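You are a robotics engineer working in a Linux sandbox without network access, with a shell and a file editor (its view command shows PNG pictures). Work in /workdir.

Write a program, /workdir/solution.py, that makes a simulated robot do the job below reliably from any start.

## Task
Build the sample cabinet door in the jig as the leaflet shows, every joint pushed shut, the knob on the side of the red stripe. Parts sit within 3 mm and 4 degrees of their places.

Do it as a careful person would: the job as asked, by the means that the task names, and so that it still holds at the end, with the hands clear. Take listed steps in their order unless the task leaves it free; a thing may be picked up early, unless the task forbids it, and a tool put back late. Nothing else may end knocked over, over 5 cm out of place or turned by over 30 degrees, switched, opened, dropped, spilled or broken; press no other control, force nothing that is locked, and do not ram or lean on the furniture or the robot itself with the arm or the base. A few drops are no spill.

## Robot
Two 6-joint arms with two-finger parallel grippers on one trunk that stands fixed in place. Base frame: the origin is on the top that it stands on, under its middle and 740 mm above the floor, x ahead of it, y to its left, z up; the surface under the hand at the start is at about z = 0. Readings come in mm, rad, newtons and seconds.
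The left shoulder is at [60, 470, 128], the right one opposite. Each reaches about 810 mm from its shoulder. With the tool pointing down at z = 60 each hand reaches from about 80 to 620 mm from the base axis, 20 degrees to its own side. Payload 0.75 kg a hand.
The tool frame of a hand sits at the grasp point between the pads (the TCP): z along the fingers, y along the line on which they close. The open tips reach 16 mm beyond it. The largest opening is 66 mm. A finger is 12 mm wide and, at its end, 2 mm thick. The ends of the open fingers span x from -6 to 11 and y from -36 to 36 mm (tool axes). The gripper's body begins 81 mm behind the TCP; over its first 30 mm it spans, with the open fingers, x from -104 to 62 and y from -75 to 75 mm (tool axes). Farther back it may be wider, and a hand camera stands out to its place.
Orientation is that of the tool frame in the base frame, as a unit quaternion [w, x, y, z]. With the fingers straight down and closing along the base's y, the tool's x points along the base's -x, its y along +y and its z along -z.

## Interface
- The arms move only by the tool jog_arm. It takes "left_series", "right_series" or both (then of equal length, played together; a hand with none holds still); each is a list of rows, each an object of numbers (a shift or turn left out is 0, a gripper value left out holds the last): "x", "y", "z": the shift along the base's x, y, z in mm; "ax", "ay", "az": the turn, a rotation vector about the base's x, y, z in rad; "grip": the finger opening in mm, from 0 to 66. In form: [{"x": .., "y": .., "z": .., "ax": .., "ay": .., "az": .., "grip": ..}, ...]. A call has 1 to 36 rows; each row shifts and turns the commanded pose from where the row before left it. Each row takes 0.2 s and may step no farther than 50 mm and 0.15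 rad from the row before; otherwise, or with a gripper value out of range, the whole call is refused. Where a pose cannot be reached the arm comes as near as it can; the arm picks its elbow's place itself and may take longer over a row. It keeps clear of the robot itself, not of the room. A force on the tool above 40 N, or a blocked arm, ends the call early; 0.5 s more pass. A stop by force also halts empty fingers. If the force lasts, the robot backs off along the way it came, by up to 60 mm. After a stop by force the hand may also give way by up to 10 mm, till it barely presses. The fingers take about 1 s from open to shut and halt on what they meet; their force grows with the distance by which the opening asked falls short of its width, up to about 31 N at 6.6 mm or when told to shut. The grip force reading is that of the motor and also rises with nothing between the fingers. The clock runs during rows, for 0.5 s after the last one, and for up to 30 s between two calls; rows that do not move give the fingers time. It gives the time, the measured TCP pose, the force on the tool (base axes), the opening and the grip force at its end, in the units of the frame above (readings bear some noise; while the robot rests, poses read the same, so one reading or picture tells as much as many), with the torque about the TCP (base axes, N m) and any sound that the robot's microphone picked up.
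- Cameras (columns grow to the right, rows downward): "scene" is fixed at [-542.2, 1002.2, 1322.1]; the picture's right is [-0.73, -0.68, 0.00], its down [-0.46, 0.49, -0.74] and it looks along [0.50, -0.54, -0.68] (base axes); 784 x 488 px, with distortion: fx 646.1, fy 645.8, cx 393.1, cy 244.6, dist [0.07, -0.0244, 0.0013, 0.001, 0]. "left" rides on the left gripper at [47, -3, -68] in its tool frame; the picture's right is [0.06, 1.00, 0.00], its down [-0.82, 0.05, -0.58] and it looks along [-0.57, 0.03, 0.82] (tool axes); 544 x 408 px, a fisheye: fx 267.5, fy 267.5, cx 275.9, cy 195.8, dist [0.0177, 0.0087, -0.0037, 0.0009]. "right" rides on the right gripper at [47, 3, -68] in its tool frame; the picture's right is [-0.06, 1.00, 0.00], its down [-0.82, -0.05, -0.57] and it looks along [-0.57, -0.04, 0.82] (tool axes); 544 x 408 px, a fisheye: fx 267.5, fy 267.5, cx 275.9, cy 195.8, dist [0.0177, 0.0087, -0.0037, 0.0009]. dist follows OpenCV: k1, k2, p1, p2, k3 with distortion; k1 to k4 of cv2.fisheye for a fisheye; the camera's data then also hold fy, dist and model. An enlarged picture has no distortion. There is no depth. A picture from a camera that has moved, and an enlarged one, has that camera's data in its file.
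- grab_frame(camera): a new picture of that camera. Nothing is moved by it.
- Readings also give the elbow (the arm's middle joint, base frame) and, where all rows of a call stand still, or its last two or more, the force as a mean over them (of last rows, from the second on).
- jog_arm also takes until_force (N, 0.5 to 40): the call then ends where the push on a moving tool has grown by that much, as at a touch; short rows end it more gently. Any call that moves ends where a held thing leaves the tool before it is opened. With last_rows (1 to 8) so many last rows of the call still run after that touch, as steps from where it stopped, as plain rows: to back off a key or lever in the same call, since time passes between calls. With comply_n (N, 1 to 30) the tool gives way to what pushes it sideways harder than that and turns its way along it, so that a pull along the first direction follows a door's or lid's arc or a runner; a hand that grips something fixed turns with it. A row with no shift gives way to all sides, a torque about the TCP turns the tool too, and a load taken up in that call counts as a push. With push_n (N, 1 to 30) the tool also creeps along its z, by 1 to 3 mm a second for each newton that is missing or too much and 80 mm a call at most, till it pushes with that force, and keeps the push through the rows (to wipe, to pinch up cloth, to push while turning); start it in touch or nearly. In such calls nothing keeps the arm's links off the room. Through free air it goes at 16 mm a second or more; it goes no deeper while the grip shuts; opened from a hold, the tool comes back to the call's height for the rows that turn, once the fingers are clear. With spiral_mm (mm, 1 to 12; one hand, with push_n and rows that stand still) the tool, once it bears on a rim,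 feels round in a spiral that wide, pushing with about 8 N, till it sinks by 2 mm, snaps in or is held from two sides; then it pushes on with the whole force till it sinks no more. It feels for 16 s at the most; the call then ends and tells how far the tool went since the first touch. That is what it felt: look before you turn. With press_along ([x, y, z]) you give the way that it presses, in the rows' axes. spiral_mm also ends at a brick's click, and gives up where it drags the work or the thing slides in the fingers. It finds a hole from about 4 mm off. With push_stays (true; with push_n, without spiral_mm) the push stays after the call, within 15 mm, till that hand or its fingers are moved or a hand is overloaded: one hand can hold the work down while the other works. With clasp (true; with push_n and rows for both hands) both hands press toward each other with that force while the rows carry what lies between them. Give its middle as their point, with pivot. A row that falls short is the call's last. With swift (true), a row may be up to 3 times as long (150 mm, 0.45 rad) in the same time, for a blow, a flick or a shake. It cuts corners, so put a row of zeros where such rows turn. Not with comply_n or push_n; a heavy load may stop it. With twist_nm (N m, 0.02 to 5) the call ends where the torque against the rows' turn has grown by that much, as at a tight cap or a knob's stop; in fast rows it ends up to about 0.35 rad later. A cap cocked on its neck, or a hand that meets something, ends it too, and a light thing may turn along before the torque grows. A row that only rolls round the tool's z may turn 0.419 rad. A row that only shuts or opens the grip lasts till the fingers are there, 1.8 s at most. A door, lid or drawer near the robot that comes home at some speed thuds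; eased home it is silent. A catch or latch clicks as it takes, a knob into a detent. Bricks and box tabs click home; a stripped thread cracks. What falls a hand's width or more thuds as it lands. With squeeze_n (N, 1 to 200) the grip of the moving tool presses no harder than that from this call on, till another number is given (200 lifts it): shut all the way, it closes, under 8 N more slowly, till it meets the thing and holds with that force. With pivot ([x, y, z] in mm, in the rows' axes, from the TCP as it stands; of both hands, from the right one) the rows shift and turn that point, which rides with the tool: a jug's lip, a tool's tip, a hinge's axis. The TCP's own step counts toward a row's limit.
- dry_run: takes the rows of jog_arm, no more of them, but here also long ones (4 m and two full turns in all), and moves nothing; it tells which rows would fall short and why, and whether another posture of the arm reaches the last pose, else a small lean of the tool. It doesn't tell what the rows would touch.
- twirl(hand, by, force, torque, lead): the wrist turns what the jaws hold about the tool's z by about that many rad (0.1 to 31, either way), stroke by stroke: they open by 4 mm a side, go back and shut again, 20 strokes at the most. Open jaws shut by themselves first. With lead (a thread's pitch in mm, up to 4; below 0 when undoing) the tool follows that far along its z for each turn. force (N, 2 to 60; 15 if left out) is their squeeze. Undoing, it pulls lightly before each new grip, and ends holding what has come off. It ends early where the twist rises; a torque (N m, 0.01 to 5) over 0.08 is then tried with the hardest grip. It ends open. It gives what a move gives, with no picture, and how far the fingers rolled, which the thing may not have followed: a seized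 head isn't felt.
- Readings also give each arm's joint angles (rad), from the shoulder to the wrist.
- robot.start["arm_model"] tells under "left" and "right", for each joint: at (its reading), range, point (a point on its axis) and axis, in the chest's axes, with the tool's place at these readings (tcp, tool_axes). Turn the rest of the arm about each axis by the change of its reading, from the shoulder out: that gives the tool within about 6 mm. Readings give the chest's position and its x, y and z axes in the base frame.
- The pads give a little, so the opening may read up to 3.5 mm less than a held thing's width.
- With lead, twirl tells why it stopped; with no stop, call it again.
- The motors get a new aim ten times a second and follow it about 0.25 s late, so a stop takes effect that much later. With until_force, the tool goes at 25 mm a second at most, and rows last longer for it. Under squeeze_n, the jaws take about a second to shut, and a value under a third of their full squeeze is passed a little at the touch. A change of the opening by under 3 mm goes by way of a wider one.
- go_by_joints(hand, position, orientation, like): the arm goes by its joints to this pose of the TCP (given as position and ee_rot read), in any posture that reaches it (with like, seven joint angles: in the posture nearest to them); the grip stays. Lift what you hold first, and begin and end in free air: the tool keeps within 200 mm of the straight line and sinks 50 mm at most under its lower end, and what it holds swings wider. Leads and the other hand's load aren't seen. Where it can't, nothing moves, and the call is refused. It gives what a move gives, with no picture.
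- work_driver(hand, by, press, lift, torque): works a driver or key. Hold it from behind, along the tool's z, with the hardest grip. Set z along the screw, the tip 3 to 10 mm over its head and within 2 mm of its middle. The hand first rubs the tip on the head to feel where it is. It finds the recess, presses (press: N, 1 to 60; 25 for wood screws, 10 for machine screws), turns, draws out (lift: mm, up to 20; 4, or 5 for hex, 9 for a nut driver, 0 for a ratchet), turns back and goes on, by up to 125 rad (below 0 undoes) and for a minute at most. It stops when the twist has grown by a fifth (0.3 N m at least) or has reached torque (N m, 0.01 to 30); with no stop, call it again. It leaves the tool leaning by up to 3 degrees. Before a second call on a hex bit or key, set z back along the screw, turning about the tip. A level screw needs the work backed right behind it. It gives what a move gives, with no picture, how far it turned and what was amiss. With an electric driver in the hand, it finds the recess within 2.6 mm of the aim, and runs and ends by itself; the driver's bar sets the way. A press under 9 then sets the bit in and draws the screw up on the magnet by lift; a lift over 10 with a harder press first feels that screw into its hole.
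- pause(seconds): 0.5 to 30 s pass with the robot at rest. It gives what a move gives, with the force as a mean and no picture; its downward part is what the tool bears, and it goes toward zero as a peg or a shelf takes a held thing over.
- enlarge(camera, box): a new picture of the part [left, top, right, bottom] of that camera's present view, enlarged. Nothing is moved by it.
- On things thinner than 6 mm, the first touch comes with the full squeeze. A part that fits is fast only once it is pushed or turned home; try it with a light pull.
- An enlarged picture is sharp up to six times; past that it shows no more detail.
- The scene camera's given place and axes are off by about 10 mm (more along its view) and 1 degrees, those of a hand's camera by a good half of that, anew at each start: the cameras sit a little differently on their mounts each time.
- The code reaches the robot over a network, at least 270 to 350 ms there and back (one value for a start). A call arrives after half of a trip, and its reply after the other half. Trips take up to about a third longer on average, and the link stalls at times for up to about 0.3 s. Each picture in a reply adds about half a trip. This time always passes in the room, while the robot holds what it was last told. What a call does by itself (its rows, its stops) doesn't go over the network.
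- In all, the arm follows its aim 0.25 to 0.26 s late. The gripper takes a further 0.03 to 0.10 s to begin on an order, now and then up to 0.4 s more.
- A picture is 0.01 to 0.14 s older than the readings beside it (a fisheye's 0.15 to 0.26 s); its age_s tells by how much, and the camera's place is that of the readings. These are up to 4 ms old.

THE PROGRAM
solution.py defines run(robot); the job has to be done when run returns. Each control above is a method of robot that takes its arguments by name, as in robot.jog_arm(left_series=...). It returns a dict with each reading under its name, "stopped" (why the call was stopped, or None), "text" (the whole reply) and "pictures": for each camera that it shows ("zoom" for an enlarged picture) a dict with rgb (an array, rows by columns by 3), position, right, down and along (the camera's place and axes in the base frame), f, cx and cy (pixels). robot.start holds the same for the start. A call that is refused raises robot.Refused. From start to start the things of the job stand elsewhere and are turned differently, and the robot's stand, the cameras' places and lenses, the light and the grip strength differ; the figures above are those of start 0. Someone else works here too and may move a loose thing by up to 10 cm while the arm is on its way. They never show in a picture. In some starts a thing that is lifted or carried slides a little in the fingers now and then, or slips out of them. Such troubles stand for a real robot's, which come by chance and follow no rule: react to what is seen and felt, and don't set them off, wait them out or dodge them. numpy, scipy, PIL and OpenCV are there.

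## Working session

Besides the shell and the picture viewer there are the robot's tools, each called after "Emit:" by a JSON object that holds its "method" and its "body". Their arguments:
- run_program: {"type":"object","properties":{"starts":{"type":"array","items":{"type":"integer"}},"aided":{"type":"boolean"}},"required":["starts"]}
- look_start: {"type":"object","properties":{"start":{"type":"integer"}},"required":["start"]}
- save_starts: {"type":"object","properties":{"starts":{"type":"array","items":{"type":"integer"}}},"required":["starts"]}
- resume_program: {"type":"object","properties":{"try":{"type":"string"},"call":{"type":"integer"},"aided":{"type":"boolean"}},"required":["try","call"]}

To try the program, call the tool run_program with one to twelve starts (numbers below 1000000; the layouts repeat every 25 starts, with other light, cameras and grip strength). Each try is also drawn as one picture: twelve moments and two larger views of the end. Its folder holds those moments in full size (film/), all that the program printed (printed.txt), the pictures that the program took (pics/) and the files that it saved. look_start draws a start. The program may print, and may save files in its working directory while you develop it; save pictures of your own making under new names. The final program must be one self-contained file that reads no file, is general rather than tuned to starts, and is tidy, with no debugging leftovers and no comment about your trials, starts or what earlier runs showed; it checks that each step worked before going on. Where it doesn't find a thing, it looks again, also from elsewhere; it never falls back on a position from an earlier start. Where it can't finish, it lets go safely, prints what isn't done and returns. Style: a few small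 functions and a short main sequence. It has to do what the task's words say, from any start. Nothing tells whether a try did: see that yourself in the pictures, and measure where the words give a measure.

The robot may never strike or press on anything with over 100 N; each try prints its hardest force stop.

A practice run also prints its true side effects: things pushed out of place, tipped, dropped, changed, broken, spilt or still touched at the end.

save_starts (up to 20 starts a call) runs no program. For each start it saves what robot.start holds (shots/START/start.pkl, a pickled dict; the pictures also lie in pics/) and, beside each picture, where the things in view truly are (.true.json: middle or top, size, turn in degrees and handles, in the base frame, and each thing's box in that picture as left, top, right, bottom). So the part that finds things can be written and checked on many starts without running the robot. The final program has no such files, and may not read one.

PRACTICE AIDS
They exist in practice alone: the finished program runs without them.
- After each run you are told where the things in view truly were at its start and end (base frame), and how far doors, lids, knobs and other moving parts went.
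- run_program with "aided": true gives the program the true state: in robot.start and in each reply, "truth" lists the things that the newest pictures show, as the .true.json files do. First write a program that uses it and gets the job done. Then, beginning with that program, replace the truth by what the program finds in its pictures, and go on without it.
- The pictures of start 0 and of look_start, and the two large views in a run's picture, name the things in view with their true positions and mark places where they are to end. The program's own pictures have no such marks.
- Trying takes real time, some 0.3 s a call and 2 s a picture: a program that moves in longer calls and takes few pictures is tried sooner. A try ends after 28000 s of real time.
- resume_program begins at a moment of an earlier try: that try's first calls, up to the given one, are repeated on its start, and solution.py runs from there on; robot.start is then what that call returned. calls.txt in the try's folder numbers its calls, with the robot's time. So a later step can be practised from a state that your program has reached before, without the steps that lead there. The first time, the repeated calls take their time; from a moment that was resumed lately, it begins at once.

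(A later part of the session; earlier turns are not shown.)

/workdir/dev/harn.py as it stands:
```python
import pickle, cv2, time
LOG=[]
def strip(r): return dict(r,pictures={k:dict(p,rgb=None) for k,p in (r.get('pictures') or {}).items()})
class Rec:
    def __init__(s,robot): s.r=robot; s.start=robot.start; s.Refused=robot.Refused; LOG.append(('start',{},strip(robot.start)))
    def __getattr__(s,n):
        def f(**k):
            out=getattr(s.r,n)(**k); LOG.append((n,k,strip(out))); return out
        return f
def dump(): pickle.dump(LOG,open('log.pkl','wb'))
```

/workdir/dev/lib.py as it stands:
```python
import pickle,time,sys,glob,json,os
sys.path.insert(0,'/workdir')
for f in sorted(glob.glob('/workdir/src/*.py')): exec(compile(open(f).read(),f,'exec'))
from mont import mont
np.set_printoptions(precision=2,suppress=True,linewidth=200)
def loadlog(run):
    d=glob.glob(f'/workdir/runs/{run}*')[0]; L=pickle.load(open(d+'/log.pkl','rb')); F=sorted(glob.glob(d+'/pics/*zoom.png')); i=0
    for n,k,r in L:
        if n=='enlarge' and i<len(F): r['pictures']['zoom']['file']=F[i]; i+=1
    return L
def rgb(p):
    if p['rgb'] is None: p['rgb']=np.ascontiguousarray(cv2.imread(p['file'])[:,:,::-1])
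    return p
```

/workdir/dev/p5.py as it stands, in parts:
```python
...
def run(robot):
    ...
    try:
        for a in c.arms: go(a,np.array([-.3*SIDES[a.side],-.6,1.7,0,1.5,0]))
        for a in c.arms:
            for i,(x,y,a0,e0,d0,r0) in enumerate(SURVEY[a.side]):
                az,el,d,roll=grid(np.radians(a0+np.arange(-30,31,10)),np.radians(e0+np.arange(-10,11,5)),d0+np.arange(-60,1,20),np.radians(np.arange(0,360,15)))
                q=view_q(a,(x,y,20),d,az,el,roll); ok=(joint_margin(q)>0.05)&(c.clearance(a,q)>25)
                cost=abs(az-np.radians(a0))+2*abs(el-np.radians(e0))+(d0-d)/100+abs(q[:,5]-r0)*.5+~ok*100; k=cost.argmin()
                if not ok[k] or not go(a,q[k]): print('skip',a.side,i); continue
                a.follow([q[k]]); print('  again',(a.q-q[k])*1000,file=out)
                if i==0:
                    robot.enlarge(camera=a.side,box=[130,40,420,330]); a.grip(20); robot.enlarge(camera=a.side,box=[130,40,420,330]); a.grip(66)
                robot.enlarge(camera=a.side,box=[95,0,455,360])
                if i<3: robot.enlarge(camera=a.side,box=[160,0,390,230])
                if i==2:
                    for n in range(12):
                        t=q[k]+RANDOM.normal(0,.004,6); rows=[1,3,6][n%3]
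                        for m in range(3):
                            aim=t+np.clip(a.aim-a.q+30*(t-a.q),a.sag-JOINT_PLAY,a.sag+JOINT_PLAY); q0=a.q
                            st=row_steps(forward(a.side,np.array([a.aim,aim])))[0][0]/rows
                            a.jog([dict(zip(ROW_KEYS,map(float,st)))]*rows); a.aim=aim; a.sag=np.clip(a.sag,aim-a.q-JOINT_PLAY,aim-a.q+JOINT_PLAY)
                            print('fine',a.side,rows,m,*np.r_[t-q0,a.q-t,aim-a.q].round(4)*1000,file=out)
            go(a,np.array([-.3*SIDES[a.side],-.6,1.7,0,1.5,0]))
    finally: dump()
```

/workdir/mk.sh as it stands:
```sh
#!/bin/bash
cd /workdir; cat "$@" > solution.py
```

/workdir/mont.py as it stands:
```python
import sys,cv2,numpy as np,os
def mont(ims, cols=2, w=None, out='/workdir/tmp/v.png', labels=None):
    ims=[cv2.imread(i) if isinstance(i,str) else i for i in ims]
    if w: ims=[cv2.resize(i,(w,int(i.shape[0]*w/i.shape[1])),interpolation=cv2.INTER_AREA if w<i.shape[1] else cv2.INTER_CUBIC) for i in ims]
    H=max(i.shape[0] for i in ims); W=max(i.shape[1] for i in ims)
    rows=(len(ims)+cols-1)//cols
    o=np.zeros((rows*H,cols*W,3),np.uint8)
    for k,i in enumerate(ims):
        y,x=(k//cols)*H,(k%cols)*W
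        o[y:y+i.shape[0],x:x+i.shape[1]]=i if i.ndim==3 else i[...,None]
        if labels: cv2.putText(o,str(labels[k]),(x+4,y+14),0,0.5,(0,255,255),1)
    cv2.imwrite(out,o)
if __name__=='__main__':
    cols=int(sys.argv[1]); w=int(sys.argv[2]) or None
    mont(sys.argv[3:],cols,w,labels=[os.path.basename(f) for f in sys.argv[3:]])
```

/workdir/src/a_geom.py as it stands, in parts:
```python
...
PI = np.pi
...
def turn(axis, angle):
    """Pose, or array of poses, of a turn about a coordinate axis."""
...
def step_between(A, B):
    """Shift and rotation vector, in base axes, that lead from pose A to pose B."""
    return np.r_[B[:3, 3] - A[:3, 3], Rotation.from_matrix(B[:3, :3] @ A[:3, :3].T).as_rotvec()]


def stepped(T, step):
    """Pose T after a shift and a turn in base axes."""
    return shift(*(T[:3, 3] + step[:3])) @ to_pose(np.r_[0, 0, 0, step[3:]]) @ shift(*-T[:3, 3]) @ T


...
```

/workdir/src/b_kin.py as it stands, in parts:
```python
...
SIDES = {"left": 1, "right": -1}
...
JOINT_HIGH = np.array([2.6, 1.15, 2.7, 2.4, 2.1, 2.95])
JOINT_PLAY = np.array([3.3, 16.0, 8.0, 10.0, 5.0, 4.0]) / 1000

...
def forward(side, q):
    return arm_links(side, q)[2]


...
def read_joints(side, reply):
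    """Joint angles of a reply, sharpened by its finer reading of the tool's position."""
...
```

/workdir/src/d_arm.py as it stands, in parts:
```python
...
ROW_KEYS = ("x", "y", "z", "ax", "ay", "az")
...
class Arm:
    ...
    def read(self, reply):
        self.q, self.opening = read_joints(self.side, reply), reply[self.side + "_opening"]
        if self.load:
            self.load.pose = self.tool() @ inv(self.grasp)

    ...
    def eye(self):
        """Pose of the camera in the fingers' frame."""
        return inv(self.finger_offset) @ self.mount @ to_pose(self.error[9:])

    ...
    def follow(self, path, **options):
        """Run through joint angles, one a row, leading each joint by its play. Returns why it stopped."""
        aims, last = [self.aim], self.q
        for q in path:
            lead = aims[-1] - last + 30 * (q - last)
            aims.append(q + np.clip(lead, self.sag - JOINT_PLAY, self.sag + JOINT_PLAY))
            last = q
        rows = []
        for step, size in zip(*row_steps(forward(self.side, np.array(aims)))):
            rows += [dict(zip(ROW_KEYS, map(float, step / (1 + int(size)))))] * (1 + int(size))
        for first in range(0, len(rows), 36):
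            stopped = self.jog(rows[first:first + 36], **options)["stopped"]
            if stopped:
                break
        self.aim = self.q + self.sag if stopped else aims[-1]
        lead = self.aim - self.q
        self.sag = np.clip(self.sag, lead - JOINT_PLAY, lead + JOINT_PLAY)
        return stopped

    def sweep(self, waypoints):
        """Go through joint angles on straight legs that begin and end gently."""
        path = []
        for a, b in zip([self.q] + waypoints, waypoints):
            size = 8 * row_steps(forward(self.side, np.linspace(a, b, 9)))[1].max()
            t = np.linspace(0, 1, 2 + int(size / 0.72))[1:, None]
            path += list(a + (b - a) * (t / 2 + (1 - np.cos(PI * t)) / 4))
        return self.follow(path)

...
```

Emit:
{"method": "run_program", "body": {"starts": [50,51,52,53,54,55,56,57,58,59,60,61], "aided": true}}

```text
start 50: the program ran to its end; ended at 249 s after 132 calls; force stops 0; side effects: none; picture: runs/009_start50/film.png
truly, at the start (base frame, mm): plain stile middle [397.0, 73.0, 20.0], turned -96.0 degrees; knob stile middle [219.0, 100.0, 20.0], turned -94.0 degrees; end rail middle [104.0, 180.0, 10.0], turned -177.0 degrees; end rail middle [377.0, 357.0, 27.0], turned -140.0 degrees; middle rail middle [479.0, 205.0, 10.0], turned -14.0 degrees; door panel middle [309.0, -170.0, 72.0], turned -108.0 degrees; door panel middle [395.0, -198.0, 72.0], turned -108.0 degrees; panel holder middle [354.0, -185.0, 13.0], turned -108.0 degrees; rail holder middle [325.0, 420.0, 12.0], turned -90.0 degrees; door leaflet middle [614.0, 130.0, 133.0], turned -90.0 degrees; seedling plug middle [305.0, -389.0, 33.0], turned 10.0 degrees; dome middle [385.0, -389.0, 18.0], turned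 180.0 degrees; plant basket middle [225.0, -389.0, 25.0], turned -90.0 degrees
truly, at the end (base frame, mm): plain stile middle [397.0, 73.0, 20.0], turned -96.0 degrees; knob stile middle [219.0, 100.0, 20.0], turned -94.0 degrees; end rail middle [104.0, 180.0, 10.0], turned -177.0 degrees; end rail middle [377.0, 357.0, 27.0], turned -140.0 degrees; middle rail middle [479.0, 205.0, 10.0], turned -14.0 degrees; door panel middle [309.0, -170.0, 72.0], turned -108.0 degrees; door panel middle [395.0, -198.0, 72.0], turned -108.0 degrees; seedling plug middle [305.0, -389.0, 33.0], turned 10.0 degrees; seedling plug middle [305.0, -472.0, 33.0], turned -40.0 degrees; plant basket middle [225.0, -389.0, 25.0], turned -90.0 degrees; plant basket middle [225.0, -472.0, 25.0], turned -90.0 degrees; dome middle [385.0, -389.0, 18.0], turned 180.0 degrees; rail holder middle [325.0, 420.0, 12.0], turned -90.0 degrees; dome middle [385.0, -472.0, 18.0], turned 180.0 degrees; seedling plug middle [305.0, -555.0, 33.0], turned -90.0 degrees; plant basket middle [225.0, -555.0, 25.0], turned -90.0 degrees

start 51: the program ran to its end; ended at 250 s after 132 calls; force stops 0; side effects: none; picture: runs/009_start51/film.png
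truly, at the start (base frame, mm): plain stile middle [428.0, -82.0, 20.0], turned -91.0 degrees; knob stile middle [106.0, -168.0, 20.0], turned 161.0 degrees; end rail middle [155.0, 82.0, 10.0], turned 44.0 degrees; end rail middle [483.0, 189.0, 10.0], turned 179.0 degrees; middle rail middle [377.0, 168.0, 10.0], turned -93.0 degrees; door panel middle [361.0, -354.0, 72.0], turned -89.0 degrees; door panel middle [451.0, -353.0, 72.0], turned -89.0 degrees; rail holder middle [325.0, 270.0, 12.0], turned -90.0 degrees; door leaflet middle [607.0, 36.0, 133.0], turned -88.0 degrees; panel holder middle [408.0, -354.0, 13.0], turned -89.0 degrees; seedling plug middle [305.0, -539.0, 33.0], turned 10.0 degrees; plant basket middle [225.0, -539.0, 25.0], turned -90.0 degrees
truly, at the end (base frame, mm): plain stile middle [428.0, -82.0, 20.0], turned -91.0 degrees; knob stile middle [106.0, -168.0, 20.0], turned 161.0 degrees; end rail middle [155.0, 82.0, 10.0], turned 44.0 degrees; end rail middle [483.0, 189.0, 10.0], turned 179.0 degrees; middle rail middle [377.0, 168.0, 10.0], turned -93.0 degrees; door panel middle [361.0, -354.0, 72.0], turned -89.0 degrees; door panel middle [451.0, -353.0, 72.0], turned -89.0 degrees; seedling plug middle [305.0, -539.0, 33.0], turned 10.0 degrees; plant basket middle [225.0, -539.0, 25.0], turned -90.0 degrees; panel holder middle [408.0, -354.0, 13.0], turned -89.0 degrees; dome middle [385.0, -539.0, 18.0], turned 180.0 degrees; rail holder middle [325.0, 270.0, 12.0], turned -90.0 degrees; seedling plug middle [305.0, -622.0, 33.0], turned -40.0 degrees; plant basket middle [225.0, -622.0, 25.0], turned -90.0 degrees; dome middle [385.0, -622.0, 18.0], turned 180.0 degrees

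start 52: the program ran to its end; ended at 237 s after 132 calls; force stops 0; side effects: none; picture: runs/009_start52/film.png
truly, at the start (base frame, mm): plain stile middle [393.0, -56.0, 20.0], turned -84.0 degrees; knob stile middle [113.0, -8.0, 20.0], turned 101.0 degrees; end rail middle [144.0, 330.0, 10.0], turned 132.0 degrees; end rail middle [411.0, 166.0, 10.0], turned -116.0 degrees; middle rail middle [456.0, -64.0, 10.0], turned 177.0 degrees; door panel middle [145.0, -302.0, 72.0], turned -90.0 degrees; door panel middle [235.0, -303.0, 72.0], turned -90.0 degrees; rail holder middle [325.0, 270.0, 12.0], turned -90.0 degrees; panel holder middle [192.0, -303.0, 13.0], turned -90.0 degrees; door leaflet middle [614.0, -20.0, 133.0], turned -90.0 degrees; seedling plug middle [305.0, -539.0, 33.0], turned 10.0 degrees; plant basket middle [225.0, -539.0, 25.0], turned -90.0 degrees; dome middle [385.0, -539.0, 18.0], turned 180.0 degrees
truly, at the end (base frame, mm): plain stile middle [393.0, -56.0, 20.0], turned -84.0 degrees; knob stile middle [113.0, -8.0, 20.0], turned 101.0 degrees; end rail middle [144.0, 330.0, 10.0], turned 132.0 degrees; end rail middle [411.0, 166.0, 10.0], turned -116.0 degrees; middle rail middle [456.0, -64.0, 10.0], turned 177.0 degrees; door panel middle [145.0, -302.0, 72.0], turned -90.0 degrees; door panel middle [235.0, -303.0, 72.0], turned -90.0 degrees; seedling plug middle [305.0, -539.0, 33.0], turned 10.0 degrees; plant basket middle [225.0, -539.0, 25.0], turned -90.0 degrees; panel holder middle [192.0, -303.0, 13.0], turned -90.0 degrees; dome middle [385.0, -539.0, 18.0], turned 180.0 degrees; rail holder middle [325.0, 270.0, 12.0], turned -90.0 degrees; seedling plug middle [305.0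, -622.0, 33.0], turned -40.0 degrees; plant basket middle [225.0, -622.0, 25.0], turned -90.0 degrees; dome middle [385.0, -622.0, 18.0], turned 180.0 degrees

start 53: the program ran to its end; ended at 241 s after 132 calls; force stops 0; side effects: none; picture: runs/009_start53/film.png
truly, at the start (base frame, mm): plain stile middle [432.0, -149.0, 20.0], turned 78.0 degrees; knob stile middle [181.0, 1.0, 20.0], turned 72.0 degrees; end rail middle [188.0, 188.0, 10.0], turned 65.0 degrees; end rail middle [443.0, 98.0, 10.0], turned 72.0 degrees; middle rail middle [391.0, 200.0, 10.0], turned -86.0 degrees; door panel middle [182.0, -250.0, 72.0], turned -127.0 degrees; door panel middle [254.0, -304.0, 72.0], turned -127.0 degrees; panel holder middle [219.0, -278.0, 13.0], turned -127.0 degrees; rail holder middle [325.0, 270.0, 12.0], turned -90.0 degrees; door leaflet middle [614.0, -20.0, 133.0], turned -90.0 degrees; seedling plug middle [305.0, -539.0, 33.0], turned 10.0 degrees; plant basket middle [225.0, -539.0, 25.0], turned -90.0 degrees; dome middle [385.0, -539.0, 18.0], turned 180.0 degrees
truly, at the end (base frame, mm): plain stile middle [432.0, -149.0, 20.0], turned 78.0 degrees; knob stile middle [181.0, 1.0, 20.0], turned 72.0 degrees; end rail middle [188.0, 188.0, 10.0], turned 65.0 degrees; end rail middle [443.0, 98.0, 10.0], turned 72.0 degrees; middle rail middle [391.0, 200.0, 10.0], turned -86.0 degrees; door panel middle [182.0, -250.0, 72.0], turned -127.0 degrees; door panel middle [254.0, -304.0, 72.0], turned -127.0 degrees; seedling plug middle [305.0, -539.0, 33.0], turned 10.0 degrees; plant basket middle [225.0, -539.0, 25.0], turned -90.0 degrees; dome middle [385.0, -539.0, 18.0], turned 180.0 degrees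; panel holder middle [219.0, -278.0, 13.0], turned -127.0 degrees; rail holder middle [325.0, 270.0, 12.0], turned -90.0 degrees; seedling plug middle [305.0, -622.0, 33.0], turned -40.0 degrees; plant basket middle [225.0, -622.0, 25.0], turned -90.0 degrees; dome middle [385.0, -622.0, 18.0], turned 180.0 degrees

start 54: the program ran to its end; ended at 239 s after 132 calls; force stops 0; side effects: none; picture: runs/009_start54/film.png
truly, at the start (base frame, mm): plain stile middle [348.0, 36.0, 20.0], turned -88.0 degrees; knob stile middle [139.0, -162.0, 20.0], turned 79.0 degrees; end rail middle [69.0, 143.0, 10.0], turned 136.0 degrees; end rail middle [427.0, 116.0, 10.0], turned 7.0 degrees; middle rail middle [294.0, 447.0, 10.0], turned -172.0 degrees; door panel middle [244.0, -290.0, 72.0], turned -100.0 degrees; door panel middle [333.0, -305.0, 72.0], turned -100.0 degrees; dome middle [335.0, -539.0, 18.0], turned 180.0 degrees; seedling plug middle [255.0, -539.0, 33.0], turned 10.0 degrees; rail holder middle [271.0, 289.0, 12.0], turned -86.0 degrees; dome middle [335.0, -622.0, 18.0], turned 180.0 degrees; seedling plug middle [255.0, -622.0, 33.0], turned -40.0 degrees; panel holder middle [291.0, -298.0, 13.0], turned -100.0 degrees; plant basket middle [183.0, -543.0, 25.0], turned -90.0 degrees; dome middle [335.0, -705.0, 18.0], turned 180.0 degrees; door leaflet middle [549.0, -35.0, 133.0], turned -96.0 degrees
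truly, at the end (base frame, mm): plain stile middle [348.0, 36.0, 20.0], turned -88.0 degrees; knob stile middle [139.0, -162.0, 20.0], turned 79.0 degrees; end rail middle [69.0, 143.0, 10.0], turned 136.0 degrees; end rail middle [427.0, 116.0, 10.0], turned 7.0 degrees; middle rail middle [294.0, 447.0, 10.0], turned -172.0 degrees; door panel middle [244.0, -290.0, 72.0], turned -100.0 degrees; door panel middle [333.0, -305.0, 72.0], turned -100.0 degrees; seedling plug middle [255.0, -539.0, 33.0], turned 10.0 degrees; panel holder middle [291.0, -298.0, 13.0], turned -100.0 degrees; dome middle [335.0, -539.0, 18.0], turned 180.0 degrees; rail holder middle [271.0, 289.0, 12.0], turned -86.0 degrees; plant basket middle [183.0, -543.0, 25.0], turned -90.0 degrees; seedling plug middle [255.0, -622.0, 33.0], turned -40.0 degrees; dome middle [335.0, -622.0, 18.0], turned 180.0 degrees; plant basket middle [175.0, -622.0, 25.0], turned -90.0 degrees

start 55: the program ran to its end; ended at 242 s after 132 calls; force stops 0; side effects: none; picture: runs/009_start55/film.png
truly, at the start (base frame, mm): plain stile middle [391.0, 5.0, 20.0], turned 94.0 degrees; knob stile middle [226.0, 86.0, 20.0], turned -89.0 degrees; end rail middle [111.0, 48.0, 10.0], turned -153.0 degrees; end rail middle [457.0, 176.0, 10.0], turned -3.0 degrees; middle rail middle [292.0, 438.0, 10.0], turned 118.0 degrees; door panel middle [221.0, -286.0, 72.0], turned -119.0 degrees; door panel middle [300.0, -330.0, 72.0], turned -119.0 degrees; rail holder middle [325.0, 320.0, 12.0], turned -90.0 degrees; door leaflet middle [620.0, 35.0, 133.0], turned -90.0 degrees; panel holder middle [262.0, -309.0, 13.0], turned -119.0 degrees
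truly, at the end (base frame, mm): plain stile middle [391.0, 5.0, 20.0], turned 94.0 degrees; knob stile middle [226.0, 86.0, 20.0], turned -89.0 degrees; end rail middle [111.0, 48.0, 10.0], turned -153.0 degrees; end rail middle [457.0, 176.0, 10.0], turned -3.0 degrees; middle rail middle [292.0, 438.0, 10.0], turned 118.0 degrees; door panel middle [221.0, -286.0, 72.0], turned -119.0 degrees; door panel middle [300.0, -330.0, 72.0], turned -119.0 degrees; seedling plug middle [305.0, -489.0, 33.0], turned 10.0 degrees; plant basket middle [225.0, -489.0, 25.0], turned -90.0 degrees; dome middle [385.0, -489.0, 18.0], turned 180.0 degrees; panel holder middle [262.0, -309.0, 13.0], turned -119.0 degrees; rail holder middle [325.0, 320.0, 12.0], turned -90.0 degrees; seedling plug middle [305.0, -572.0, 33.0], turned -40.0 degrees; plant basket middle [225.0, -572.0, 25.0], turned -90.0 degrees; dome middle [385.0, -572.0, 18.0], turned 180.0 degrees; seedling plug middle [305.0, -655.0, 33.0], turned -90.0 degrees

start 56: the program ran to its end; ended at 236 s after 132 calls; force stops 0; side effects: none; picture: runs/009_start56/film.png
truly, at the start (base frame, mm): plain stile middle [423.0, 93.0, 20.0], turned -106.0 degrees; knob stile middle [150.0, 207.0, 20.0], turned -67.0 degrees; end rail middle [388.0, 327.0, 10.0], turned -90.0 degrees; end rail middle [526.0, 465.0, 10.0], turned -3.0 degrees; middle rail middle [415.0, 281.0, 12.0], turned 85.0 degrees; door panel middle [263.0, -157.0, 72.0], turned -121.0 degrees; door panel middle [340.0, -203.0, 72.0], turned -121.0 degrees; rail holder middle [325.0, 420.0, 12.0], turned -90.0 degrees; panel holder middle [303.0, -181.0, 13.0], turned -121.0 degrees; door leaflet middle [620.0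, 130.0, 133.0], turned -90.0 degrees; seedling plug middle [305.0, -389.0, 33.0], turned 10.0 degrees; plant basket middle [225.0, -389.0, 25.0], turned -90.0 degrees; dome middle [385.0, -389.0, 18.0], turned 180.0 degrees
truly, at the end (base frame, mm): plain stile middle [423.0, 93.0, 20.0], turned -106.0 degrees; knob stile middle [150.0, 207.0, 20.0], turned -67.0 degrees; end rail middle [388.0, 327.0, 10.0], turned -90.0 degrees; end rail middle [526.0, 465.0, 10.0], turned -3.0 degrees; middle rail middle [415.0, 281.0, 12.0], turned 85.0 degrees; door panel middle [263.0, -157.0, 72.0], turned -121.0 degrees; door panel middle [340.0, -203.0, 72.0], turned -121.0 degrees; seedling plug middle [305.0, -389.0, 33.0], turned 10.0 degrees; seedling plug middle [305.0, -472.0, 33.0], turned -40.0 degrees; plant basket middle [225.0, -389.0, 25.0], turned -90.0 degrees; plant basket middle [225.0, -472.0, 25.0], turned -90.0 degrees; dome middle [385.0, -389.0, 18.0], turned 180.0 degrees; dome middle [385.0, -472.0, 18.0], turned 180.0 degrees; seedling plug middle [305.0, -555.0, 33.0], turned -90.0 degrees; rail holder middle [325.0, 420.0, 12.0], turned -90.0 degrees; plant basket middle [225.0, -555.0, 25.0], turned -90.0 degrees

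start 57: the program ran to its end; ended at 243 s after 132 calls; force stops 0; side effects: none; picture: runs/009_start57/film.png
truly, at the start (base frame, mm): plain stile middle [383.0, -16.0, 20.0], turned -88.0 degrees; knob stile middle [151.0, -121.0, 20.0], turned -82.0 degrees; end rail middle [222.0, 100.0, 10.0], turned -12.0 degrees; end rail middle [467.0, 131.0, 10.0], turned -178.0 degrees; middle rail middle [432.0, 39.0, 10.0], turned 15.0 degrees; door panel middle [265.0, -355.0, 72.0], turned -83.0 degrees; door panel middle [355.0, -345.0, 72.0], turned -83.0 degrees; rail holder middle [299.0, 239.0, 12.0], turned -81.0 degrees; panel holder middle [312.0, -350.0, 13.0], turned -83.0 degrees; door leaflet middle [620.0, -66.0, 133.0], turned -90.0 degrees
truly, at the end (base frame, mm): plain stile middle [383.0, -16.0, 20.0], turned -88.0 degrees; knob stile middle [151.0, -121.0, 20.0], turned -82.0 degrees; end rail middle [222.0, 100.0, 10.0], turned -12.0 degrees; end rail middle [467.0, 131.0, 10.0], turned -178.0 degrees; middle rail middle [432.0, 39.0, 10.0], turned 15.0 degrees; door panel middle [265.0, -355.0, 72.0], turned -83.0 degrees; door panel middle [355.0, -345.0, 72.0], turned -83.0 degrees; panel holder middle [312.0, -350.0, 13.0], turned -83.0 degrees; seedling plug middle [305.0, -589.0, 33.0], turned 10.0 degrees; rail holder middle [299.0, 239.0, 12.0], turned -81.0 degrees; plant basket middle [225.0, -589.0, 25.0], turned -90.0 degrees; dome middle [385.0, -589.0, 18.0], turned 180.0 degrees; seedling plug middle [305.0, -672.0, 33.0], turned -40.0 degrees; plant basket middle [225.0, -672.0, 25.0], turned -90.0 degrees

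start 58: the program ran to its end; ended at 240 s after 132 calls; force stops 0; side effects: none; picture: runs/009_start58/film.png
truly, at the start (base frame, mm): plain stile middle [409.0, -72.0, 20.0], turned -91.0 degrees; knob stile middle [148.0, 42.0, 20.0], turned 78.0 degrees; end rail middle [252.0, 408.0, 10.0], turned 42.0 degrees; end rail middle [472.0, -62.0, 10.0], turned -171.0 degrees; middle rail middle [447.0, 118.0, 10.0], turned 50.0 degrees; door panel middle [227.0, -389.0, 72.0], turned -67.0 degrees; door panel middle [309.0, -353.0, 72.0], turned -67.0 degrees; rail holder middle [325.0, 220.0, 12.0], turned -90.0 degrees; panel holder middle [270.0, -370.0, 13.0], turned -67.0 degrees; door leaflet middle [614.0, -70.0, 133.0], turned -90.0 degrees
truly, at the end (base frame, mm): plain stile middle [409.0, -72.0, 20.0], turned -91.0 degrees; knob stile middle [148.0, 42.0, 20.0], turned 78.0 degrees; end rail middle [252.0, 408.0, 10.0], turned 42.0 degrees; end rail middle [472.0, -62.0, 10.0], turned -171.0 degrees; middle rail middle [447.0, 118.0, 10.0], turned 50.0 degrees; door panel middle [227.0, -389.0, 72.0], turned -67.0 degrees; door panel middle [309.0, -353.0, 72.0], turned -67.0 degrees; panel holder middle [270.0, -370.0, 13.0], turned -67.0 degrees; seedling plug middle [305.0, -589.0, 33.0], turned 10.0 degrees; plant basket middle [225.0, -589.0, 25.0], turned -90.0 degrees; rail holder middle [325.0, 220.0, 12.0], turned -90.0 degrees; dome middle [385.0, -589.0, 18.0], turned 180.0 degrees; seedling plug middle [305.0, -672.0, 33.0], turned -40.0 degrees; plant basket middle [225.0, -672.0, 25.0], turned -90.0 degrees

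start 59: the program ran to its end; ended at 239 s after 132 calls; force stops 0; side effects: none; picture: runs/009_start59/film.png
truly, at the start (base frame, mm): plain stile middle [462.0, -88.0, 20.0], turned -86.0 degrees; knob stile middle [149.0, -123.0, 20.0], turned -94.0 degrees; end rail middle [601.0, 489.0, 10.0], turned -105.0 degrees; end rail middle [38.0, 149.0, 10.0], turned -174.0 degrees; middle rail middle [473.0, 431.0, 10.0], turned -82.0 degrees; door panel middle [231.0, -255.0, 72.0], turned -87.0 degrees; door panel middle [321.0, -251.0, 72.0], turned -87.0 degrees; rail holder middle [325.0, 320.0, 12.0], turned -90.0 degrees; panel holder middle [278.0, -253.0, 13.0], turned -87.0 degrees; door leaflet middle [616.0, 95.0, 133.0], turned -88.0 degrees
truly, at the end (base frame, mm): plain stile middle [462.0, -88.0, 20.0], turned -86.0 degrees; knob stile middle [149.0, -123.0, 20.0], turned -94.0 degrees; end rail middle [601.0, 489.0, 10.0], turned -105.0 degrees; end rail middle [38.0, 149.0, 10.0], turned -174.0 degrees; middle rail middle [473.0, 431.0, 10.0], turned -82.0 degrees; door panel middle [231.0, -255.0, 72.0], turned -87.0 degrees; door panel middle [321.0, -251.0, 72.0], turned -87.0 degrees; seedling plug middle [305.0, -489.0, 33.0], turned 10.0 degrees; plant basket middle [225.0, -489.0, 25.0], turned -90.0 degrees; dome middle [385.0, -489.0, 18.0], turned 180.0 degrees; rail holder middle [325.0, 320.0, 12.0], turned -90.0 degrees; seedling plug middle [305.0, -572.0, 33.0], turned -40.0 degrees; panel holder middle [278.0, -253.0, 13.0], turned -87.0 degrees; plant basket middle [225.0, -572.0, 25.0], turned -90.0 degrees; dome middle [385.0, -572.0, 18.0], turned 180.0 degrees; seedling plug middle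 [305.0, -655.0, 33.0], turned -90.0 degrees

start 60: the program ran to its end; ended at 232 s after 132 calls; force stops 0; side effects: none; picture: runs/009_start60/film.png
truly, at the start (base frame, mm): plain stile middle [428.0, 59.0, 20.0], turned 80.0 degrees; knob stile middle [143.0, 17.0, 20.0], turned -105.0 degrees; end rail middle [209.0, 223.0, 20.0], turned -41.0 degrees; end rail middle [366.0, 105.0, 16.0], turned -1.0 degrees; middle rail middle [103.0, 279.0, 10.0], turned 1.0 degrees; door panel middle [296.0, -224.0, 72.0], turned -95.0 degrees; door panel middle [386.0, -232.0, 72.0], turned -95.0 degrees; rail holder middle [325.0, 320.0, 12.0], turned -90.0 degrees; panel holder middle [343.0, -228.0, 13.0], turned -95.0 degrees; door leaflet middle [600.0, 78.0, 133.0], turned -95.0 degrees
truly, at the end (base frame, mm): plain stile middle [428.0, 59.0, 20.0], turned 80.0 degrees; knob stile middle [143.0, 17.0, 20.0], turned -105.0 degrees; end rail middle [209.0, 223.0, 20.0], turned -41.0 degrees; end rail middle [366.0, 105.0, 16.0], turned -1.0 degrees; middle rail middle [103.0, 279.0, 10.0], turned 1.0 degrees; door panel middle [296.0, -224.0, 72.0], turned -95.0 degrees; door panel middle [386.0, -232.0, 72.0], turned -95.0 degrees; seedling plug middle [305.0, -489.0, 33.0], turned 10.0 degrees; plant basket middle [225.0, -489.0, 25.0], turned -90.0 degrees; dome middle [385.0, -489.0, 18.0], turned 180.0 degrees; rail holder middle [325.0, 320.0, 12.0], turned -90.0 degrees; seedling plug middle [305.0, -572.0, 33.0], turned -40.0 degrees; plant basket middle [225.0, -572.0, 25.0], turned -90.0 degrees; panel holder middle [343.0, -228.0, 13.0], turned -95.0 degrees; dome middle [385.0, -572.0, 18.0], turned 180.0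 degrees; seedling plug middle [305.0, -655.0, 33.0], turned -90.0 degrees

start 61: the program ran to its end; ended at 236 s after 132 calls; force stops 0; side effects: none; picture: runs/009_start61/film.png
truly, at the start (base frame, mm): plain stile middle [457.0, 7.0, 20.0], turned -99.0 degrees; knob stile middle [186.0, 26.0, 20.0], turned -98.0 degrees; end rail middle [517.0, 260.0, 10.0], turned -28.0 degrees; end rail middle [26.0, 228.0, 10.0], turned -53.0 degrees; middle rail middle [233.0, 227.0, 10.0], turned 98.0 degrees; door panel middle [214.0, -287.0, 72.0], turned -123.0 degrees; door panel middle [290.0, -335.0, 72.0], turned -123.0 degrees; rail holder middle [325.0, 320.0, 12.0], turned -90.0 degrees; panel holder middle [254.0, -312.0, 13.0], turned -123.0 degrees; door leaflet middle [605.0, -75.0, 133.0], turned -89.0 degrees; seedling plug middle [305.0, -489.0, 33.0], turned 10.0 degrees; dome middle [385.0, -489.0, 18.0], turned 180.0 degrees; plant basket middle [225.0, -489.0, 25.0], turned -90.0 degrees
truly, at the end (base frame, mm): plain stile middle [457.0, 7.0, 20.0], turned -99.0 degrees; knob stile middle [186.0, 26.0, 20.0], turned -98.0 degrees; end rail middle [517.0, 260.0, 10.0], turned -28.0 degrees; end rail middle [26.0, 228.0, 10.0], turned -53.0 degrees; middle rail middle [233.0, 227.0, 10.0], turned 98.0 degrees; door panel middle [214.0, -287.0, 72.0], turned -123.0 degrees; door panel middle [290.0, -335.0, 72.0], turned -123.0 degrees; seedling plug middle [305.0, -489.0, 33.0], turned 10.0 degrees; plant basket middle [225.0, -489.0, 25.0], turned -90.0 degrees; dome middle [385.0, -489.0, 18.0], turned 180.0 degrees; panel holder middle [254.0, -312.0, 13.0], turned -123.0 degrees; rail holder middle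 [325.0, 320.0, 12.0], turned -90.0 degrees; seedling plug middle [305.0, -572.0, 33.0], turned -40.0 degrees; plant basket middle [225.0, -572.0, 25.0], turned -90.0 degrees; dome middle [385.0, -572.0, 18.0], turned 180.0 degrees; seedling plug middle [305.0, -655.0, 33.0], turned -90.0 degrees
```

```bash
cd /workdir; ls runs
```

```text
003_start10
004_start2
005_start2
006_start2
006_start27
007_start2
008_start25
009_start50
009_start51
009_start52
009_start53
009_start54
009_start55
009_start56
009_start57
009_start58
009_start59
009_start60
009_start61
```

```bash
cd /workdir && cat > tmp/t4.py <<'E'
import numpy as np,glob
np.set_printoptions(precision=1,suppress=True,linewidth=200)
D={};ag=[];fi=[];W=[]
for f in sorted(glob.glob('runs/009*/out.txt')):
    R={'left':[],'right':[]}
    for l in open(f):
        w=l.replace('[',' ').replace(']',' ').split()
        if w[0]=='fine': D.setdefault((int(w[2]),int(w[3])),[]).append(list(map(float,w[4:]))); R[w[1]].append(list(map(float,w[4:])))
        elif w[0]=='again': ag.append(list(map(float,w[1:])))
        else: fi.append(list(map(float,w[3:])))
    for h in R:
        A=np.array(R[h]); mv=A[:,:6]+A[:,6:12]; ld=A[:,12:]
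        W.append([(ld[mv[:,j]>1.5,j].mean()-ld[mv[:,j]<-1.5,j].mean())/2 for j in range(6)]+[np.r_[ld[mv[:,j]>1.5,j]-ld[mv[:,j]>1.5,j].mean(),ld[mv[:,j]<-1.5,j]-ld[mv[:,j]<-1.5,j].mean()].std() for j in range(6)])
print('sweep',np.std(fi,0),np.mean(fi,0),'again',np.std(ag,0),np.mean(ag,0))
for k in sorted(D):
    A=np.array(D[k]); print(k,'rms',np.sqrt((A[:,6:12]**2).mean(0)),'overshoot',(A[:,6:12]*np.sign(A[:,:6])).mean(0))
W=np.array(W); print(np.nanmean(W,0),np.nanstd(W,0)); print(W[:8])
E
python3 tmp/t4.py; grep -h '^fine left 6' runs/009_start50/out.txt | head -12 | awk '{for(i=5;i<=NF;i++)printf "%6.1f%s",$i,(i==10||i==16)?" |":""; print ""}'
```

```text
sweep [22.9 15.5 22.4 28.7 29.3 23.9] [-0.2 -0.4 -1.6  0.5  1.5  0.1] again [ 6.  11.3  7.6  6.8  5.1  6.6] [ 0.1  4.2 -3.1  0.3  1.5  0.5]
(1, 0) rms [1.6 5.1 7.5 6.1 4.4 4.2] overshoot [ 0.3 -3.8 -0.4  4.2  0.   1.7]
(1, 1) rms [1.8 3.5 6.  7.2 4.1 3.3] overshoot [ 0.6 -0.4  1.7  6.2  2.   0.7]
(1, 2) rms [1.5 4.1 7.6 6.8 4.6 4. ] overshoot [ 0.4 -1.   1.5  5.6  1.1  1.8]
(3, 0) rms [1.7 6.3 8.2 7.6 5.3 3.9] overshoot [ 0.3 -3.9  1.9  6.5  2.2  1.6]
(3, 1) rms [1.8 3.5 6.7 6.8 4.5 4.3] overshoot [ 0.7 -0.4  2.5  5.3  2.1  1.9]
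(3, 2) rms [1.5 3.6 8.2 7.2 5.5 4. ] overshoot [ 0.6 -0.9  1.9  6.2  2.3  1.6]
(6, 0) rms [1.6 4.9 8.6 7.  5.5 5.1] overshoot [ 0.4 -2.7  3.2  6.   2.2  3.3]
(6, 1) rms [1.8 3.5 9.  7.  5.  3.9] overshoot [ 1.1 -0.3  3.6  5.9  2.4  1.8]
(6, 2) rms [1.7 3.2 8.1 6.2 5.  4. ] overshoot [ 0.6 -0.8  3.1  5.2  2.   2. ]
[ 2.3 15.9  3.9  3.7  2.   1.2  1.3  7.5  7.7  2.6  4.2  3.3] [0.4 1.9 1.3 0.4 0.8 0.5 0.2 3.4 2.5 0.3 1.  0.9]
[[ 2.7 15.9  3.1  3.9  1.8  1.4  1.7  3.2  5.3  2.4  3.6  3.4]
 [ 2.5 14.5  3.6  3.5  1.5  0.1  1.7 10.  11.2  3.1  5.1  4.9]
 [ 2.4 16.   6.4  3.8  2.6  1.9  1.3  7.1  4.1  2.4  3.4  2.4]
 [ 1.8 16.4  3.1  3.3  1.4  1.2  1.2  8.9  5.7  2.5  4.   3.3]
 [ 1.9 20.   3.3  3.8  2.   1.5  1.5  3.8  7.   2.2  4.   2.7]
 [ 2.2 13.5  3.5  4.8  1.5  1.7  1.4 14.3 11.   3.2  5.   2.9]
 [ 1.8 15.5  5.1  3.7  2.6  1.1  1.3  7.5  4.1  1.9  2.6  3.1]
 [ 2.2 18.6  4.6  3.4  2.1  0.8  1.3  3.8  7.2  2.4  4.3  2.8]]
 -17.4  -4.7   9.2   0.2  -5.5  -0.9 |   2.1  -1.4  -4.8   0.1   1.1  -6.1 |  -8.9 -33.1  12.5  16.9  -6.0  12.2
  -2.1   1.4   4.8  -0.1  -1.1   6.1 |  -2.0  -1.5   5.8   0.2  -2.3   0.9 |  -6.9  -1.0   6.7  12.8  -3.8  13.2
   2.0   1.5  -5.8  -0.2   2.3  -0.9 |   2.0  -0.3   1.4  -7.2   2.8   0.9 |  -4.4  -0.7  -4.9  13.9   1.2   5.2
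  -8.2   4.9  -8.3  13.1   3.3   1.8 |   0.0  -4.4  -1.0  -0.9   0.2   4.2 |  -6.0   2.6  -4.0  17.9   4.4  16.0
  -0.0   4.4   1.0   0.9  -0.2  -4.2 |  -0.1   1.0   8.3   2.2   0.3   2.2 |  -5.9   1.6   2.7  15.6  -1.8  10.0
   0.1  -1.0  -8.3  -2.2  -0.3  -2.2 |  -0.2   1.1  -9.3 -10.0  -2.5  -6.8 |  -4.0 -29.4   4.3   7.8  -3.0  16.8
   3.3   0.7   6.2  -7.7  -7.9  -1.0 |  -1.2  -0.6   2.5  -5.3  -5.5   1.0 |   2.0 -14.8  14.6   4.8  -4.1  10.6
   1.2   0.6  -2.5   5.3   5.5  -1.0 |   4.3   0.3  -6.4   0.9   0.1  -4.0 |  -2.2  -5.0   7.5  18.6   0.3  14.6
  -4.3  -0.3   6.4  -0.9  -0.1   4.0 |   0.4   1.6   6.0  -8.3  -1.1   4.0 |  -5.0 -17.1  11.1   7.8  -2.1  14.6
   6.9   8.6  -0.1  -6.0  -2.1  -2.9 |  -3.2  -4.6  17.7  -6.2 -13.6  -1.1 |   1.9   3.6  -0.2   8.2   4.2  12.8
   3.2   4.6 -17.7   6.2  13.6   1.1 |   3.4   6.5  -0.6   5.9   1.3   3.9 |  -1.5  -2.9   0.4  16.1   2.9  15.8
  -3.4  -6.5   0.6  -5.9  -1.3  -3.9 |   0.1   6.5   6.3  -6.2  -1.8  -4.1 |  -4.8 -34.9   9.5   8.3  -4.0  15.8
```

```bash
cd /workdir && cat > tmp/t5.py <<'E'
exec(open('/workdir/dev/lib.py').read())
def jac(h,q):
    T=forward(h,q); return np.array([step_between(T,forward(h,q+1e-4*e))/1e-4 for e in np.eye(6)]).T*np.r_[[1e-3]*3,1,1,1][:,None]
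for h in SIDES:
  XX=[];YY=[];MV=[];G=[]
  for g,d in enumerate(sorted(glob.glob('runs/009*'))):
    L=loadlog(d[5:]); F=np.array([list(map(float,l.split()[4:])) for l in open(d+'/out.txt') if l.startswith('fine '+h)])
    C=[(k,r) for n,k,r in L if n=='jog_arm' and h+'_series' in k]
    i0=[i for i in range(len(C)-9) if [len(k[h+'_series']) for k,r in C[i:i+9]]==[1,1,1,3,3,3,6,6,6]][0]
    tau=np.array([jac(h,read_joints(h,r)).T@np.r_[r[h+'_force'],r[h+'_moment']] for k,r in C[i0:i0+36]])
    XX.append(F[:,12:]-F[:,12:].mean(0)); YY.append(tau-tau.mean(0)); MV.append(F[:,:6]+F[:,6:12]); G+=[g]*36; q=read_joints(h,C[i0][1])
  XX,YY,MV=map(np.vstack,(XX,YY,MV)); G=np.array(G); print(h,q)
  A=np.linalg.lstsq(XX,YY,rcond=None)[0]; print('tau/lead Nm/rad\n',A.T*1000,'\nres',(YY-XX@A).std(0),YY.std(0))
  for j in range(6):
    m=abs(MV[:,j])>1.5; B=np.column_stack([np.sign(MV[:,j]),np.delete(XX,j,1),np.eye(12)[G]])[m]; c=np.linalg.lstsq(B,XX[m,j],rcond=None)[0]
    print(j,'w',round(c[0],1),np.insert(c[1:6],j,0),'res',(XX[m,j]-B@c).std().round(2))
E
python3 tmp/t5.py
```

```text
left [-0.48  0.41  0.85 -0.54  2.04  0.04]
tau/lead Nm/rad
 [[ -84.66  -52.43   89.23  -32.93   86.73  -61.17]
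 [  13.25  -37.28 -149.16    9.45  -92.87   73.65]
 [  43.98   79.72 -263.36   32.58 -233.38  166.9 ]
 [ -21.32   -3.89  -37.15  -20.62  -25.42   24.01]
 [  25.92  103.91 -176.41   21.82 -204.97  112.17]
 [   0.09    0.12    0.44    8.34    0.01   -5.49]] 
res [0.76 0.88 1.89 0.27 1.25 0.03] [1.39 1.27 2.99 0.37 2.51 0.05]
0 w 2.2 [ 0.    0.02  0.04 -0.15  0.04  0.07] res 1.27
1 w 15.8 [ 0.21  0.   -0.16  0.12  0.47 -0.29] res 5.56
2 w 3.5 [ 0.25 -0.04  0.    0.08 -1.01  0.34] res 4.08
3 w 3.5 [-0.2   0.   -0.01  0.   -0.1   0.11] res 2.38
4 w 1.5 [ 0.07  0.02 -0.31 -0.06  0.   -0.03] res 2.77
5 w 1.3 [ 0.26 -0.01  0.05 -0.01 -0.12  0.  ] res 2.74
right [0.55 0.55 0.63 0.63 2.04 0.35]
tau/lead Nm/rad
 [[ -96.35   72.46  -65.8   -31.08  -79.88  -94.48]
 [ -20.62  -24.52 -120.07    3.97  -87.84 -111.6 ]
 [ -43.57   87.54 -158.73   -8.34 -175.52 -195.76]
 [ -20.77    7.42   22.03  -25.91   16.08   25.59]
 [ -35.87  129.87 -127.36  -11.58 -188.78 -166.33]
 [   0.45    0.02   -0.17    8.48    0.22   -4.54]] 
res [1.19 1.26 2.23 0.27 1.91 0.03] [1.83 1.43 2.94 0.32 3.08 0.05]
0 w 2.3 [ 0.   -0.   -0.02 -0.14 -0.    0.06] res 1.18
1 w 13.9 [-0.07  0.   -0.58 -0.05  0.05  0.07] res 8.4
2 w 2.3 [ 0.07 -0.05  0.    0.05 -1.17 -0.6 ] res 4.65
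3 w 3.5 [-0.19  0.   -0.    0.    0.13  0.17] res 2.42
4 w 0.8 [ 0.08 -0.   -0.36  0.13  0.    0.15] res 2.64
5 w 0.8 [ 0.04 -0.01 -0.16  0.03  0.19  0.  ] res 2.78
```

```bash
cd /workdir && cat > tmp/t6.py <<'E'
exec(open('/workdir/dev/lib.py').read())
for h,q in (('left',[-0.48,0.41,0.85,-0.54,2.04,0.04]),('right',[0.55,0.55,0.63,0.63,2.04,0.35])):
  q=np.array(q); T=forward(h,q); J=np.array([step_between(T,forward(h,q+1e-4*e))/1e-4 for e in np.eye(6)]).T; J[:3]=turn(Z,-q[0])[:3,:3]@J[:3]/1000; J[3:]=turn(Z,-q[0])[:3,:3]@J[3:]
  F=np.array([list(map(float,l.split()[2:])) for d in sorted(glob.glob('runs/009*')) for l in open(d+'/out.txt') if l.startswith('fine '+h)])
  for m in range(3): A=F[F[:,1]==m]; print(h,m,'rms radial,tangential,z, rot',np.sqrt(((A[:,8:14]@J.T)**2).mean(0)),'asked',np.sqrt(((A[:,2:8]@J.T)**2).mean(0)))
  print((F[:18,14:]@J.T).round(1).T)
L=loadlog('009_start50'); h='left'; q=read_joints(h,L[0][2]); A=forward(h,q)
for n,k,r in L:
    if n=='jog_arm' and h+'_series' in k:
        for row in k[h+'_series']:
            s=np.array([row.get(x,0) for x in ROW_KEYS],float); A=stepped(A,s)
        q0=q; q=read_joints(h,r); d=step_between(forward(h,q),A)
        if len(k[h+'_series'])>6: print(len(k[h+'_series']),'pos',d[:3].round(1),'rot base',(d[3:]*1000).round(0),'rot tool',(A[:3,:3].T@d[3:]*1000).round(0),q)
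E
python3 tmp/t6.py
```

```text
left 0 rms radial,tangential,z, rot [1.01 1.11 1.93 6.1  5.69 4.2 ] asked [1.87 3.24 2.92 8.71 7.71 7.36]
left 1 rms radial,tangential,z, rot [0.88 1.42 1.62 6.62 5.48 3.66] asked [1.01 1.11 1.93 6.1  5.69 4.2 ]
left 2 rms radial,tangential,z, rot [0.85 1.29 1.96 6.14 5.44 3.73] asked [0.88 1.42 1.62 6.62 5.48 3.66]
[[ -6.7  -6.7  -0.7   0.1  -3.3  -5.8  -5.8  -0.3   0.    0.3  -0.5  -5.7  -5.4  -0.2  -5.5  -0.1   0.3  -4.9]
 [ -1.2  -1.1   0.8   1.6   1.6   1.   -1.4  -1.1   0.3   1.4   0.8   1.8   1.2   2.6   0.9   0.4  -0.2  -0.6]
 [ 11.8  12.1   0.6  -2.    6.1  12.4   9.3  -2.4   0.3  -4.1  -0.4  10.4  13.8  -1.4  11.3  -1.6  -2.7  10.6]
 [ 14.3  12.1   7.3  11.3   8.5  11.5  12.7   9.   12.4  13.    7.4  11.5   4.3  12.    2.2  14.6  12.6   3.7]
 [-33.8 -30.3  -3.7  -4.3 -22.2 -38.5 -31.3  -3.6  -7.    2.6  -6.1 -34.8 -42.8  -6.3 -29.6  -5.   -1.8 -35.4]
 [ -9.9  -9.3  -4.4  -3.2  -7.8 -10.2 -11.4 -12.6  -5.2  -5.4  -8.4 -10.5 -17.1  -7.  -12.4 -16.5  -8.9 -14.7]]
right 0 rms radial,tangential,z, rot [1.15 1.15 2.83 6.19 8.06 3.96] asked [2.17 3.05 3.48 8.22 8.8  9.04]
right 1 rms radial,tangential,z, rot [1.   1.3  2.3  6.11 6.37 3.91] asked [1.15 1.15 2.83 6.19 8.06 3.96]
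right 2 rms radial,tangential,z, rot [0.95 1.26 2.22 6.16 5.58 4.2 ] asked [1.   1.3  2.3  6.11 6.37 3.91]
[[ -5.7  -6.1  -4.1   0.1   0.7  -0.7  -4.9  -6.   -0.4  -0.   -0.3  -4.4  -7.6  -5.4  -0.9   1.   -0.3  -6. ]
 [  2.3   2.4  -0.3  -0.5   0.7   2.7  -0.1   1.8  -0.9   1.3   2.1  -1.1   3.2   2.7   1.6  -0.9   0.8   1.9]
 [  8.7  13.3  11.7  -6.5  -6.6  -4.6   6.    8.5  -2.1  -4.9  -5.7   6.2  10.2  11.   -5.   -7.8  -5.8   7.9]
 [-19.9 -13.5 -18.7 -11.5 -16.2 -11.1 -16.3 -12.5  -9.4 -18.7 -11.7 -15.2 -10.9 -16.8 -16.8 -17.6 -14.5 -22.8]
 [-26.9 -41.  -47.7   2.7   4.1  -2.3 -32.1 -32.2  -7.4  -6.3   2.6 -26.7 -31.1 -38.7   2.3   2.8  -2.7 -31.7]
 [  8.9  17.9  11.8  15.9   8.8  16.    7.2  14.9  10.6  22.8  16.1   6.2  24.7  13.5  14.6   7.7  13.4  11.8]]
8 pos [-2.2 -0.4 -3.6] rot base [ 4. -8.  5.] rot tool [-8. -6. -1.] [-0.28 -0.6   1.68 -0.01  1.51  0.02]
20 pos [ 1.  -2.4 -1.6] rot base [-12. -28.   0.] rot tool [-28.  13.   5.] [-0.95 -0.3   1.55  0.03  1.48  1.5 ]
24 pos [-1.5 -1.1 -1.5] rot base [-1. 10. -0.] rot tool [ 0. 10. -3.] [-1.34 -0.13  1.5   0.21  1.49 -1.41]
12 pos [-0.1  0.8  2.1] rot base [  2.  -8. -18.] rot tool [-8.  6. 17.] [-0.46  0.39  0.89 -0.56  2.02  0.05]
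31 pos [-2.3  2.9 -0.1] rot base [-27. -34. -12.] rot tool [-19.  41.   2.] [-0.8  -0.4   1.71  0.25  1.3   2.67]
36 pos [ 0.4  2.  -2.9] rot base [1. 6. 4.] rot tool [-3.  5. -5.] [ 0.25 -0.18  1.38 -0.18  1.84 -0.08]
27 pos [-4.1 -0.2 -4.1] rot base [ -7. -26.   8.] rot tool [-5. 26. -9.] [ 0.45 -0.47  1.62  0.    1.93 -2.63]
28 pos [-0.5  0.7 -3.7] rot base [ -4.  12. -16.] rot tool [-6. 15. 13.] [-0.57 -0.26  1.62 -0.5   2.01 -0.95]
18 pos [-0.2  0.5 -1.7] rot base [ -2. -18. -12.] rot tool [-18.   2.  13.] [-1.1   0.16  0.97 -0.22  2.06  0.46]
15 pos [-1.6  2.1 -4.8] rot base [ 5. -7. 14.] rot tool [-14.  -5.  -8.] [-0.29 -0.63  1.71  0.    1.49  0.02]
```

```bash
cd /workdir && python3 - <<'E'
s=open('src/b_kin.py').read()
s=s.replace("JOINT_PLAY = np.array([3.3, 16.0, 8.0, 10.0, 5.0, 4.0]) / 1000","JOINT_PLAY = np.array([2.2, 14.0, 4.5, 3.3, 1.8, 1.2]) / 1000")
open('src/b_kin.py','w').write(s)
s=open('src/d_arm.py').read()
s=s.replace('''        lead = self.aim - self.q
        self.sag = np.clip(self.sag, lead - JOINT_PLAY, lead + JOINT_PLAY)
        return stopped
''','''        return stopped

    def settle(self, q):
        """One small correcting move to joint angles q, after learning how the joints sag."""
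        lead = self.aim - self.q
        self.sag = np.clip(self.sag, lead - JOINT_PLAY, lead + JOINT_PLAY)
        self.follow([q])
''')
s=s.replace('''        path = []
        for a, b in zip([self.q]''','''        path, self.sag = [], np.zeros(6)
        for a, b in zip([self.q]''')
s=s.replace("t = np.linspace(0, 1, 2 + int(size / 0.72))[1:, None]","t = np.linspace(0, 1, 3 + int(size / 0.68))[1:, None]").replace("(t / 2 + (1 - np.cos(PI * t)) / 4)","t * t * (3 - 2 * t)")
open('src/d_arm.py','w').write(s)
s=open('dev/p5.py').read()
s=s.replace("a.follow([q[k]])","a.settle(q[k])").replace("rows=[1,3,6][n%3]","rows=[1,3][n%2]").replace("for n in range(12)","for n in range(8)")
open('dev/p5.py','w').write(s)
E
./mk.sh src/{a_geom,b_kin,c_shapes,d_arm}.py dev/harn.py dev/p5.py
```

```text
(no output)
```

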